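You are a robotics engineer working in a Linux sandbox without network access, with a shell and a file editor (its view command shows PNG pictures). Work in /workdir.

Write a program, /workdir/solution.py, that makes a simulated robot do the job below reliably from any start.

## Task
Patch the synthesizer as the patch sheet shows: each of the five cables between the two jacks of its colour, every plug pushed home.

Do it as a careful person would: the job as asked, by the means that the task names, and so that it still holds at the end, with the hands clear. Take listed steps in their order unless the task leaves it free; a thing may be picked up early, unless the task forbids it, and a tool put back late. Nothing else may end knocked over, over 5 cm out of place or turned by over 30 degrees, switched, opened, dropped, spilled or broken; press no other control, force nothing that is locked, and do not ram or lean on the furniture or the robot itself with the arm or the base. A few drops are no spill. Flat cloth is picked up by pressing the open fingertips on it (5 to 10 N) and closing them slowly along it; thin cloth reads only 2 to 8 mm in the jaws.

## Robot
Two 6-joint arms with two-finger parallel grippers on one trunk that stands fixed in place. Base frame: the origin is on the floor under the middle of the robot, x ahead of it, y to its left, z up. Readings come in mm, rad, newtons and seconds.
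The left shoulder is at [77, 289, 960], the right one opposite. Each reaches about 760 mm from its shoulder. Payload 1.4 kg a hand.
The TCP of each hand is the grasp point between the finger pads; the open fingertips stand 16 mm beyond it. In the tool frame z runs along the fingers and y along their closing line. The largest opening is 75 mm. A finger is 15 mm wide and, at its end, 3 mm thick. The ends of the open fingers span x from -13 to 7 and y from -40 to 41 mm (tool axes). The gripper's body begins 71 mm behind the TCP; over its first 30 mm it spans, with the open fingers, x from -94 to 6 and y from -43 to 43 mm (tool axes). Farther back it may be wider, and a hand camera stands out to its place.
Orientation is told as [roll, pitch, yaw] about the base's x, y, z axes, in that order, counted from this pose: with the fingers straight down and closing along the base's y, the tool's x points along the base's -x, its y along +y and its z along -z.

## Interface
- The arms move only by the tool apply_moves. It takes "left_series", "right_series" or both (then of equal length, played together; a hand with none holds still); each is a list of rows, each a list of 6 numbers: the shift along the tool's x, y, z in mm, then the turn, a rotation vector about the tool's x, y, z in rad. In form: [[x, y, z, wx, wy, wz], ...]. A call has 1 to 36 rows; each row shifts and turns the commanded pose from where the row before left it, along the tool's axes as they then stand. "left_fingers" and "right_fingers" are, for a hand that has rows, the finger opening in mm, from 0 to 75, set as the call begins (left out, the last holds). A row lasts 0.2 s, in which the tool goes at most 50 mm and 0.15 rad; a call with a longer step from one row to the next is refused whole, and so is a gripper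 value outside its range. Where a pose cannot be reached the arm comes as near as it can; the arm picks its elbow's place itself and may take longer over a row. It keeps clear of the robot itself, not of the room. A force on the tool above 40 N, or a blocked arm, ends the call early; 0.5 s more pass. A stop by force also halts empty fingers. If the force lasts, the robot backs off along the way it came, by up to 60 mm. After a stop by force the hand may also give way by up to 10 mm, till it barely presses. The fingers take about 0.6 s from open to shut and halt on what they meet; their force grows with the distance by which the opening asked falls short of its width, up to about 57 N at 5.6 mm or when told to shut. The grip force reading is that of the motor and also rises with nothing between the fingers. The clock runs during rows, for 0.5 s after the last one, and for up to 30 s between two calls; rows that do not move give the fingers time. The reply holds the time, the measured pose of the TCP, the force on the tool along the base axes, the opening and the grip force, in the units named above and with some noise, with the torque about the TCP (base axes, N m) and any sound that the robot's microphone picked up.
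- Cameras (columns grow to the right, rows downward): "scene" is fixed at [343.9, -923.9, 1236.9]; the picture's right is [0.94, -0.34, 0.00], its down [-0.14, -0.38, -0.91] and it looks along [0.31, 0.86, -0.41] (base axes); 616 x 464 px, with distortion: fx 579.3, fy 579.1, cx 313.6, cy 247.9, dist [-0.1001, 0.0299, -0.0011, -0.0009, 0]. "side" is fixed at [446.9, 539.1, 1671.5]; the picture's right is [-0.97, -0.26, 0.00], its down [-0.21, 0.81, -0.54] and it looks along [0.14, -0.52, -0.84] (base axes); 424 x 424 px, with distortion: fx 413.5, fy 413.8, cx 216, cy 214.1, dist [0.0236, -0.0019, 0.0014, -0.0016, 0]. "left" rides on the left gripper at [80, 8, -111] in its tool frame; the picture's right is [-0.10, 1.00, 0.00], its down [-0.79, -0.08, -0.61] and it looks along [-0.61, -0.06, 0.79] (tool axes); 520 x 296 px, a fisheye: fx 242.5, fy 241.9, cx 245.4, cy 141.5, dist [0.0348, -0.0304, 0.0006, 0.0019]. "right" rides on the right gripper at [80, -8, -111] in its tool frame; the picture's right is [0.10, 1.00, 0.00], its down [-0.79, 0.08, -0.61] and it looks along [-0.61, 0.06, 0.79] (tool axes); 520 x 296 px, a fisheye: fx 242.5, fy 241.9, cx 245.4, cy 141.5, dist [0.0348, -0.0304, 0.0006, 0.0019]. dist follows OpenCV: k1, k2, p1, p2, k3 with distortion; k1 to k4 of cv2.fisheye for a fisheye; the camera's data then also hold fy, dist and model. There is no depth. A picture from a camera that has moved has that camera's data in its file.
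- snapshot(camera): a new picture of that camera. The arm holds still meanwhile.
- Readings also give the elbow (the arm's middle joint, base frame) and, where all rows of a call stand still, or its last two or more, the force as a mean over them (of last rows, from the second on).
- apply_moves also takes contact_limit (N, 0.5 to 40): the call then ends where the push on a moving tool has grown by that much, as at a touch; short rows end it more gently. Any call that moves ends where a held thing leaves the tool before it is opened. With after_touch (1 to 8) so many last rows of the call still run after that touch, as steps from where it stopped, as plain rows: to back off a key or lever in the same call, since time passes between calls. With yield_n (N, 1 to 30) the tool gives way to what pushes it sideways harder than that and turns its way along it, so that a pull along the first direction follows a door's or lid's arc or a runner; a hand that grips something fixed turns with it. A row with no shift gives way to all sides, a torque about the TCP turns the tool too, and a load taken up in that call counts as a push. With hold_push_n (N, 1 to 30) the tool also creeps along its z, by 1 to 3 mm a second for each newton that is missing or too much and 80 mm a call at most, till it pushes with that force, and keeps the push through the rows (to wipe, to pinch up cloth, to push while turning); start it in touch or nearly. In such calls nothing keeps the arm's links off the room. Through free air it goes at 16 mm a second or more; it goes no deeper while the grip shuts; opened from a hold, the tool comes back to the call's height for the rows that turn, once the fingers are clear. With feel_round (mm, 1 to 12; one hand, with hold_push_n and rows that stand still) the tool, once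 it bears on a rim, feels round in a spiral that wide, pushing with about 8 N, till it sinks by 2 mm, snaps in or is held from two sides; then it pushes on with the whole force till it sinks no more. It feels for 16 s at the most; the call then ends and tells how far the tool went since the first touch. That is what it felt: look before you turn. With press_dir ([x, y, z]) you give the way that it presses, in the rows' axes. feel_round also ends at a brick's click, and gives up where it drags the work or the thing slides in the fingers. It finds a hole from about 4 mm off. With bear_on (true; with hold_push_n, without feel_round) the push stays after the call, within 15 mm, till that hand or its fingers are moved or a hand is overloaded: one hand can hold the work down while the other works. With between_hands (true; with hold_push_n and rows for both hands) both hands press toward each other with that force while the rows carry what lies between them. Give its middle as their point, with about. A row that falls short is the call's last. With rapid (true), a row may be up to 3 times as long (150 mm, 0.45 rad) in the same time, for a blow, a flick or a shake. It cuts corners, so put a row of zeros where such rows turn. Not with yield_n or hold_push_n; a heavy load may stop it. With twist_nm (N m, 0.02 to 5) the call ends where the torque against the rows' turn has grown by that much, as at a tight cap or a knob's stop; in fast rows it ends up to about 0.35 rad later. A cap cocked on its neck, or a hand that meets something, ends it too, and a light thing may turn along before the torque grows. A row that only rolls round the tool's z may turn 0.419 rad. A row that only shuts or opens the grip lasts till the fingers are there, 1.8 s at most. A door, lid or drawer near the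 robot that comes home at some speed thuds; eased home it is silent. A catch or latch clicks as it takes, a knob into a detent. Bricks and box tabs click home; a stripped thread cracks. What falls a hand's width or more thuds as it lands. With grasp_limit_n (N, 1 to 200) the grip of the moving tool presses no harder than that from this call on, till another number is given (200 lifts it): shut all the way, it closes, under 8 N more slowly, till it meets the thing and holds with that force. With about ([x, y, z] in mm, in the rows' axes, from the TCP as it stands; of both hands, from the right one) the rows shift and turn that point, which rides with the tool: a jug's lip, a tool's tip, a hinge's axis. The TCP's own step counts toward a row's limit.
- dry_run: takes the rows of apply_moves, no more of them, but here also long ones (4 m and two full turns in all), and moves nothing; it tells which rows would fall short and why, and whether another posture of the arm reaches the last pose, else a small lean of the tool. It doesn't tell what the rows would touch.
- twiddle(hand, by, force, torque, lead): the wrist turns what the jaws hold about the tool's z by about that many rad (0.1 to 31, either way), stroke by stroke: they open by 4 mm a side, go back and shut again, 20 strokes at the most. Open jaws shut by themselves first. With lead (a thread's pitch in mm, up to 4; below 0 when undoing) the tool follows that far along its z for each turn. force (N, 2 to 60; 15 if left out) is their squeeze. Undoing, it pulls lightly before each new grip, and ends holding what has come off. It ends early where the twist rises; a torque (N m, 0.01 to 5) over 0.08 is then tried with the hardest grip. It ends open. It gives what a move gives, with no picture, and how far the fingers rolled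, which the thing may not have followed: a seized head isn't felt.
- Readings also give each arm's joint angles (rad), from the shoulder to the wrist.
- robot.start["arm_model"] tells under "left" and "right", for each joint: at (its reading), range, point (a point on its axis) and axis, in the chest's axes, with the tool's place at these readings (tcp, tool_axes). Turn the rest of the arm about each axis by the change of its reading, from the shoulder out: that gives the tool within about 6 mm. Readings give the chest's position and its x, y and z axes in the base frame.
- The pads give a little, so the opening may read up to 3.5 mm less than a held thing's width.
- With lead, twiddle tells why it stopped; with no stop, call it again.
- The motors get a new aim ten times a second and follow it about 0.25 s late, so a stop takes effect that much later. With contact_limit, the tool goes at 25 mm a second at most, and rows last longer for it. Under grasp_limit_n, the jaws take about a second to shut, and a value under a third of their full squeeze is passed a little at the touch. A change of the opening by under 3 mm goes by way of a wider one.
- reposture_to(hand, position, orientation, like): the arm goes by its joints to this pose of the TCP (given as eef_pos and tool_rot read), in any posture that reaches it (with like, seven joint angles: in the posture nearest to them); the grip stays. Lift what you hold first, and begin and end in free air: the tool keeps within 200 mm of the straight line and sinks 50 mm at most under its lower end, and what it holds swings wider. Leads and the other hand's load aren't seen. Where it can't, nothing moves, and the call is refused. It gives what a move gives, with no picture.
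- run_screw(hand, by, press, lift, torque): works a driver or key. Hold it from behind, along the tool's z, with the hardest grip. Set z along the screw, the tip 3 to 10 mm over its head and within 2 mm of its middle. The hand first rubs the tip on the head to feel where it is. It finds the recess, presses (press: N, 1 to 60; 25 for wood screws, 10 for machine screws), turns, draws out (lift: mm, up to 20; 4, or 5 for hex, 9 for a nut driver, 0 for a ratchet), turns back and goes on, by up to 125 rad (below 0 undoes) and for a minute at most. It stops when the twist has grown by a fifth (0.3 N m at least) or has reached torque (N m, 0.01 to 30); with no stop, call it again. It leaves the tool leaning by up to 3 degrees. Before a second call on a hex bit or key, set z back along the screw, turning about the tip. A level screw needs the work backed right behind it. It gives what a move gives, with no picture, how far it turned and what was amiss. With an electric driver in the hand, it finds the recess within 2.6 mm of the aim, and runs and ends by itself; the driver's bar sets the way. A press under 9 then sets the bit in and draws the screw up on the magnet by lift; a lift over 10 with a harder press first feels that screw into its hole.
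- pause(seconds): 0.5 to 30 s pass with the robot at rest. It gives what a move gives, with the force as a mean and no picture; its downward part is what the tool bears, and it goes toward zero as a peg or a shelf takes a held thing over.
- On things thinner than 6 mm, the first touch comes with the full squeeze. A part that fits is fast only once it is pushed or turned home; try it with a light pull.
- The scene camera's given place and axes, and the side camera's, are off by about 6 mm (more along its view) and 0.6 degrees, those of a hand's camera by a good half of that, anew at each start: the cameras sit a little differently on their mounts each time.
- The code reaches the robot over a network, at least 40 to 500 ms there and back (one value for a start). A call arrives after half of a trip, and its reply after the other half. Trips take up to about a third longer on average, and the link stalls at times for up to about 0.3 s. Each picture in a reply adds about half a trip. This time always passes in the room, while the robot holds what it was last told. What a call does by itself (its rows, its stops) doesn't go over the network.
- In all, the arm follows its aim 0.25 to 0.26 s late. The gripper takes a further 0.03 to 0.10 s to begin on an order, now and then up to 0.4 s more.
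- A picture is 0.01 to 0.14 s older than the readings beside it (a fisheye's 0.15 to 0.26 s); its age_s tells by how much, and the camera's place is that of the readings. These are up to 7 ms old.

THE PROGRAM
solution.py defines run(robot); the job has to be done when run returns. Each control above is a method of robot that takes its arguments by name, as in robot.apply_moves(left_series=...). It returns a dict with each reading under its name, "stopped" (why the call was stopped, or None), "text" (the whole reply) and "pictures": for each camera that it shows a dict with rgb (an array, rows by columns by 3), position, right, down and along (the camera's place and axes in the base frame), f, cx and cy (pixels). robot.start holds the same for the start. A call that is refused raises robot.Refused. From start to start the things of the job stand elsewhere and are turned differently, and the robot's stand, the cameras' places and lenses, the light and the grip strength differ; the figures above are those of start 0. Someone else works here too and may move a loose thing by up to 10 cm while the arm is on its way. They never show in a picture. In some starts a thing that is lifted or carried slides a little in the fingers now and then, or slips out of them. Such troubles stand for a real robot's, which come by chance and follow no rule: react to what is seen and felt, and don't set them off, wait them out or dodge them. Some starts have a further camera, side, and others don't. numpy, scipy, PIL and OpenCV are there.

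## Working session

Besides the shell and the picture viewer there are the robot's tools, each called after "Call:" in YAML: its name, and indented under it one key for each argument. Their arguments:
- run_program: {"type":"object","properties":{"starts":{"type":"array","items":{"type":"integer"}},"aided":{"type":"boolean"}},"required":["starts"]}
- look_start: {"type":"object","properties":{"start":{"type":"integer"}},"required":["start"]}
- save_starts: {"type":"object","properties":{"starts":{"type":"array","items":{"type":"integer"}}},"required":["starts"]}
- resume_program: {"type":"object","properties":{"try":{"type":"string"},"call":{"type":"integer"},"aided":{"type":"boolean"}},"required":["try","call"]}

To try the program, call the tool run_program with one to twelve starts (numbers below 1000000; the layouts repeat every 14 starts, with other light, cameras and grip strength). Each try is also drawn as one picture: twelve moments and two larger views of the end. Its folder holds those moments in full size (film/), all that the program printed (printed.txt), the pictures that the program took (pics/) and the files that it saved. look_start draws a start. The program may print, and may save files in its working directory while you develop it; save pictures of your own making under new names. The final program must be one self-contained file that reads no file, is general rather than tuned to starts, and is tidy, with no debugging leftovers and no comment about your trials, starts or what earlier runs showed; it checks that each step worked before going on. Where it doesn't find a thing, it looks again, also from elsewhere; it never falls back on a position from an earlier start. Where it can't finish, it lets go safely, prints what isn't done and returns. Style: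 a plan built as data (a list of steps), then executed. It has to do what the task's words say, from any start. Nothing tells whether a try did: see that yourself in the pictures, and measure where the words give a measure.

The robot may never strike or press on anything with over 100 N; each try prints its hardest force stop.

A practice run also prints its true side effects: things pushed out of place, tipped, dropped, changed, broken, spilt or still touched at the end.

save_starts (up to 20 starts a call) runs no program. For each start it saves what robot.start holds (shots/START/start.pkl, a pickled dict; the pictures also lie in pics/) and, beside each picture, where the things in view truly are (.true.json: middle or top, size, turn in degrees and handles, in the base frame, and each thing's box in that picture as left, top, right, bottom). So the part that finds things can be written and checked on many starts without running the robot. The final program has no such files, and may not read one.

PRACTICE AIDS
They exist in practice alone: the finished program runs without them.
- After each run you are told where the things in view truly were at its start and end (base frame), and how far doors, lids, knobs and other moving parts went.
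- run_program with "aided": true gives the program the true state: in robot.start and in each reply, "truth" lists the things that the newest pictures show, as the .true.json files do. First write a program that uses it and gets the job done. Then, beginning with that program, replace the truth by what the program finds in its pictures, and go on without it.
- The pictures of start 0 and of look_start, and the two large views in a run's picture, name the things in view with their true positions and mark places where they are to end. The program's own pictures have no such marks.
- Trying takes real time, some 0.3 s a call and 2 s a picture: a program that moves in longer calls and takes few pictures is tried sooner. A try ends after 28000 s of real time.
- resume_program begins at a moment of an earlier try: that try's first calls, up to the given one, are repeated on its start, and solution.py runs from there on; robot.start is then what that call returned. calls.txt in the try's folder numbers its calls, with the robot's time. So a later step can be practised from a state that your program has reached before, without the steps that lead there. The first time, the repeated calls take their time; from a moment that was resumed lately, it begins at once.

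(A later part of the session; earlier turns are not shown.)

Call:
run_program:
  starts: [5016,5017,5018,5019,5021]

```text
start 5016: the program ran to its end; ended at 1158 s after 688 calls; force stops 0; side effects: none; picture: runs/033_start5016/film.png
truly, at the start (base frame, mm): red patch cable middle [572.0, 288.0, 746.0]; red patch plug middle [464.0, 308.0, 750.0], turned -89.0 degrees; red patch plug middle [464.0, 264.0, 750.0], turned -89.0 degrees; yellow patch cable middle [574.0, 193.0, 746.0]; yellow patch plug middle [465.0, 213.0, 750.0], turned -89.0 degrees; yellow patch plug middle [465.0, 169.0, 750.0], turned -89.0 degrees; green patch cable middle [581.0, -287.0, 746.0]; green patch plug middle [471.0, -267.0, 750.0], turned -89.0 degrees; green patch plug middle [472.0, -311.0, 750.0], turned -89.0 degrees; blue patch cable middle [582.0, -382.0, 746.0]; blue patch plug middle [473.0, -362.0, 750.0], turned -89.0 degrees; blue patch plug middle [473.0, -406.0, 750.0], turned -89.0 degrees; purple patch cable middle [708.0, -17.0, 746.0]; purple patch plug middle [687.0, -126.0, 750.0], turned 1.0 degrees; purple patch plug middle [731.0, -125.0, 750.0], turned 1.0 degrees
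truly, at the end (base frame, mm): red patch cable middle [508.0, 15.0, 907.0]; red patch plug middle [474.0, -24.0, 806.0], turned -99.0 degrees; red patch plug middle [520.0, 24.0, 806.0], turned -101.0 degrees; yellow patch cable middle [537.0, 119.0, 864.0]; yellow patch plug middle [473.0, 72.0, 806.0], turned -153.0 degrees; yellow patch plug middle [519.0, 72.0, 806.0], turned -90.0 degrees; green patch cable middle [504.0, -145.0, 885.0]; green patch plug middle [521.0, -120.0, 806.0], turned -90.0 degrees; green patch plug middle [475.0, -73.0, 806.0], turned -65.0 degrees; blue patch cable middle [539.0, -126.0, 883.0]; blue patch plug middle [475.0, -120.0, 806.0], turned -89.0 degrees; blue patch plug middle [520.0, -72.0, 806.0], turned -62.0 degrees; purple patch cable middle [528.0, -114.0, 890.0]; purple patch plug middle [520.0, -24.0, 806.0], turned 69.0 degrees; purple patch plug middle [475.0, -168.0, 806.0], turned -84.0 degrees
All plugs are home.

start 5017: the program ran to its end; ended at 1164 s after 651 calls; force stops 0; side effects: none; picture: runs/033_start5017/film.png
truly, at the start (base frame, mm): red patch cable middle [571.0, 288.0, 746.0]; red patch plug middle [462.0, 308.0, 750.0], turned -89.0 degrees; red patch plug middle [463.0, 264.0, 750.0], turned -89.0 degrees; yellow patch cable middle [573.0, 193.0, 746.0]; yellow patch plug middle [464.0, 213.0, 750.0], turned -89.0 degrees; yellow patch plug middle [465.0, 169.0, 750.0], turned -89.0 degrees; green patch cable middle [583.0, -286.0, 746.0]; green patch plug middle [474.0, -267.0, 750.0], turned -89.0 degrees; green patch plug middle [475.0, -311.0, 750.0], turned -89.0 degrees; blue patch cable middle [585.0, -382.0, 746.0]; blue patch plug middle [476.0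, -362.0, 750.0], turned -89.0 degrees; blue patch plug middle [477.0, -406.0, 750.0], turned -89.0 degrees; purple patch cable middle [709.0, -15.0, 746.0]; purple patch plug middle [689.0, -125.0, 750.0], turned 1.0 degrees; purple patch plug middle [733.0, -124.0, 750.0], turned 1.0 degrees; desk synthesizer middle [524.0, -48.0, 777.0], turned -89.0 degrees
truly, at the end (base frame, mm): red patch cable middle [518.0, 31.0, 897.0]; red patch plug middle [476.0, -25.0, 806.0], turned -134.0 degrees; red patch plug middle [521.0, 24.0, 806.0], turned -97.0 degrees; yellow patch cable middle [514.0, 63.0, 908.0]; yellow patch plug middle [474.0, 71.0, 806.0], turned -151.0 degrees; yellow patch plug middle [520.0, 72.0, 806.0], turned -98.0 degrees; green patch cable middle [519.0, -102.0, 908.0]; green patch plug middle [524.0, -120.0, 806.0], turned -76.0 degrees; green patch plug middle [477.0, -73.0, 807.0], turned -66.0 degrees; blue patch cable middle [532.0, -131.0, 888.0]; blue patch plug middle [478.0, -121.0, 806.0], turned -103.0 degrees; blue patch plug middle [523.0, -72.0, 806.0], turned -66.0 degrees; purple patch cable middle [550.0, -108.0, 843.0]; purple patch plug middle [480.0, -169.0, 806.0], turned -81.0 degrees; purple patch plug middle [522.0, -24.0, 806.0], turned -64.0 degrees
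All plugs are home.

start 5018: the program ran to its end; ended at 1360 s after 725 calls; force stops 0; side effects: none; picture: runs/033_start5018/film.png
truly, at the start (base frame, mm): red patch cable middle [578.0, 249.0, 746.0]; red patch plug middle [469.0, 269.0, 750.0], turned -89.0 degrees; red patch plug middle [470.0, 225.0, 750.0], turned -89.0 degrees; yellow patch cable middle [580.0, 154.0, 746.0]; yellow patch plug middle [470.0, 174.0, 750.0], turned -89.0 degrees; yellow patch plug middle [471.0, 130.0, 750.0], turned -89.0 degrees; green patch cable middle [589.0, -325.0, 746.0]; green patch plug middle [479.0, -306.0, 750.0], turned -89.0 degrees; green patch plug middle [480.0, -350.0, 750.0], turned -89.0 degrees; blue patch cable middle [590.0, -421.0, 746.0]; blue patch plug middle [481.0, -401.0, 750.0], turned -89.0 degrees; blue patch plug middle [482.0, -445.0, 750.0], turned -89.0 degrees; purple patch cable middle [715.0, -55.0, 746.0]; purple patch plug middle [695.0, -164.0, 750.0], turned 1.0 degrees; purple patch plug middle [739.0, -163.0, 750.0], turned 1.0 degrees; desk synthesizer middle [530.0, -87.0, 777.0], turned -89.0 degrees
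truly, at the end (base frame, mm): red patch cable middle [506.0, 19.0, 853.0]; red patch plug middle [482.0, -64.0, 806.0], turned -131.0 degrees; red patch plug middle [527.0, -15.0, 806.0], turned -84.0 degrees; yellow patch cable middle [538.0, 85.0, 866.0]; yellow patch plug middle [480.0, 32.0, 806.0], turned -149.0 degrees; yellow patch plug middle [526.0, 33.0, 806.0], turned -81.0 degrees; green patch cable middle [496.0, -182.0, 886.0]; green patch plug middle [530.0, -159.0, 806.0], turned -94.0 degrees; green patch plug middle [483.0, -112.0, 806.0], turned -48.0 degrees; blue patch cable middle [549.0, -170.0, 876.0]; blue patch plug middle [484.0, -160.0, 806.0], turned -96.0 degrees; blue patch plug middle [529.0, -111.0, 806.0], turned -60.0 degrees; purple patch cable middle [551.0, -138.0, 871.0]; purple patch plug middle [485.0, -208.0, 806.0], turned -70.0 degrees; purple patch plug middle [528.0, -63.0, 806.0], turned -67.0 degrees
All plugs are home.

start 5019: the program ran to its end; ended at 1512 s after 845 calls; force stops 0; side effects: none; picture: runs/033_start5019/film.png
truly, at the start (base frame, mm): red patch cable middle [579.0, 285.0, 746.0]; red patch plug middle [470.0, 307.0, 750.0], turned -90.0 degrees; red patch plug middle [470.0, 263.0, 750.0], turned -90.0 degrees; yellow patch cable middle [579.0, 190.0, 746.0]; yellow patch plug middle [470.0, 212.0, 750.0], turned -90.0 degrees; yellow patch plug middle [470.0, 168.0, 750.0], turned -90.0 degrees; green patch cable middle [579.0, -290.0, 746.0]; green patch plug middle [470.0, -268.0, 750.0], turned -90.0 degrees; green patch plug middle [470.0, -312.0, 750.0], turned -90.0 degrees; blue patch cable middle [579.0, -385.0, 746.0]; blue patch plug middle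 [470.0, -363.0, 750.0], turned -90.0 degrees; blue patch plug middle [470.0, -407.0, 750.0], turned -90.0 degrees; purple patch cable middle [710.0, -21.0, 746.0]; purple patch plug middle [688.0, -130.0, 750.0], turned 0.0 degrees; purple patch plug middle [732.0, -130.0, 750.0], turned 0.0 degrees
truly, at the end (base frame, mm): red patch cable middle [517.0, 48.0, 883.0]; red patch plug middle [523.0, 22.0, 806.0], turned -76.0 degrees; red patch plug middle [477.0, -26.0, 806.0], turned 28.0 degrees; yellow patch cable middle [523.0, 103.0, 898.0]; yellow patch plug middle [477.0, 70.0, 806.0], turned -148.0 degrees; yellow patch plug middle [523.0, 70.0, 807.0], turned -75.0 degrees; green patch cable middle [503.0, -139.0, 894.0]; green patch plug middle [523.0, -122.0, 806.0], turned -85.0 degrees; green patch plug middle [477.0, -74.0, 806.0], turned -78.0 degrees; blue patch cable middle [543.0, -125.0, 883.0]; blue patch plug middle [477.0, -122.0, 806.0], turned -86.0 degrees; blue patch plug middle [523.0, -74.0, 806.0], turned -69.0 degrees; purple patch cable middle [508.0, -123.0, 891.0]; purple patch plug middle [523.0, -26.0, 806.0], turned 122.0 degrees; purple patch plug middle [477.0, -170.0, 806.0], turned -121.0 degrees
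a green plug into IN jack 4: the plug does not go home
a green plug into IN jack 4: the plug does not stand in its jack
a red plug into OUT jack 2: something holds the left arm back
All plugs are home.

start 5021: the program ran to its end; ended at 1324 s after 709 calls; force stops 0; side effects: none; picture: runs/033_start5021/film.png
truly, at the start (base frame, mm): red patch cable middle [577.0, 288.0, 746.0]; red patch plug middle [468.0, 309.0, 750.0], turned -89.0 degrees; red patch plug middle [469.0, 265.0, 750.0], turned -89.0 degrees; yellow patch cable middle [579.0, 193.0, 746.0]; yellow patch plug middle [469.0, 213.0, 750.0], turned -89.0 degrees; yellow patch plug middle [470.0, 170.0, 750.0], turned -89.0 degrees; green patch cable middle [585.0, -286.0, 746.0]; green patch plug middle [476.0, -266.0, 750.0], turned -89.0 degrees; green patch plug middle [477.0, -310.0, 750.0], turned -89.0 degrees; blue patch cable middle [587.0, -382.0, 746.0]; blue patch plug middle [478.0, -361.0, 750.0], turned -89.0 degrees; blue patch plug middle [478.0, -405.0, 750.0], turned -89.0 degrees; purple patch cable middle [713.0, -16.0, 746.0]; purple patch plug middle [692.0, -125.0, 750.0], turned 1.0 degrees; purple patch plug middle [736.0, -125.0, 750.0], turned 1.0 degrees; desk synthesizer middle [528.0, -48.0, 777.0], turned -89.0 degrees
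truly, at the end (base frame, mm): red patch cable middle [515.0, 7.0, 909.0]; red patch plug middle [479.0, -24.0, 806.0], turned -92.0 degrees; red patch plug middle [525.0, 24.0, 806.0], turned -92.0 degrees; yellow patch cable middle [539.0, 122.0, 864.0]; yellow patch plug middle [478.0, 72.0, 806.0], turned -154.0 degrees; yellow patch plug middle [524.0, 72.0, 806.0], turned -84.0 degrees; green patch cable middle [504.0, -141.0, 890.0]; green patch plug middle [527.0, -120.0, 806.0], turned -83.0 degrees; green patch plug middle [480.0, -73.0, 806.0], turned -70.0 degrees; blue patch cable middle [544.0, -126.0, 884.0]; blue patch plug middle [481.0, -120.0, 806.0], turned -100.0 degrees; blue patch plug middle [526.0, -72.0, 806.0], turned -54.0 degrees; purple patch cable middle [524.0, -104.0, 878.0]; purple patch plug middle [482.0, -168.0, 806.0], turned 22.0 degrees; purple patch plug middle [526.0, -24.0, 806.0], turned 26.0 degrees
a purple plug into OUT jack 3: the plug's body is not in the jaws (they read 16.3 mm)
a purple plug into OUT jack 3: the plug's body is not in the jaws (they read 19.7 mm)
All plugs are home.
```

```bash
cd /workdir; cp -r src dev/src_v13; cmp solution.py runs/033_start5019/solution.py && echo "same as tested"; grep -n "log(\|DEV\|open(\|pickle\|truth\|^import\|^from" solution.py; awk 'length>120' solution.py | wc -l
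```

```text
same as tested
6:import contextlib
7:import functools
8:import heapq
9:import itertools
10:from collections import Counter, namedtuple
12:import cv2
13:import numpy as np
14:from scipy import ndimage
15:from scipy.optimize import least_squares
16:from scipy.spatial import KDTree
17:from scipy.spatial.distance import cdist
18:from scipy.spatial.transform import Rotation
0
```

View /workdir/runs/033_start5019/film.png

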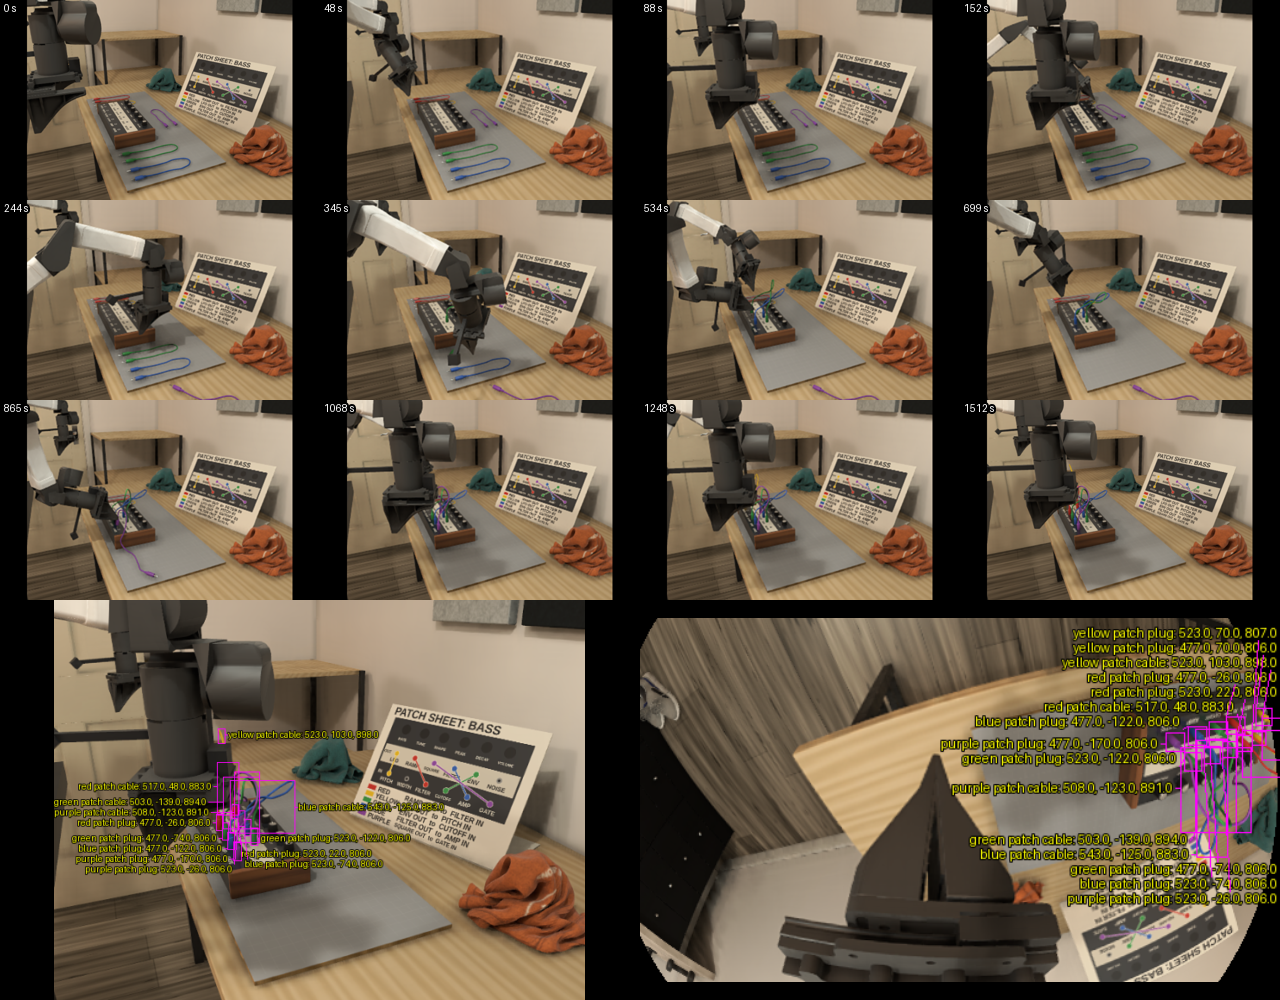

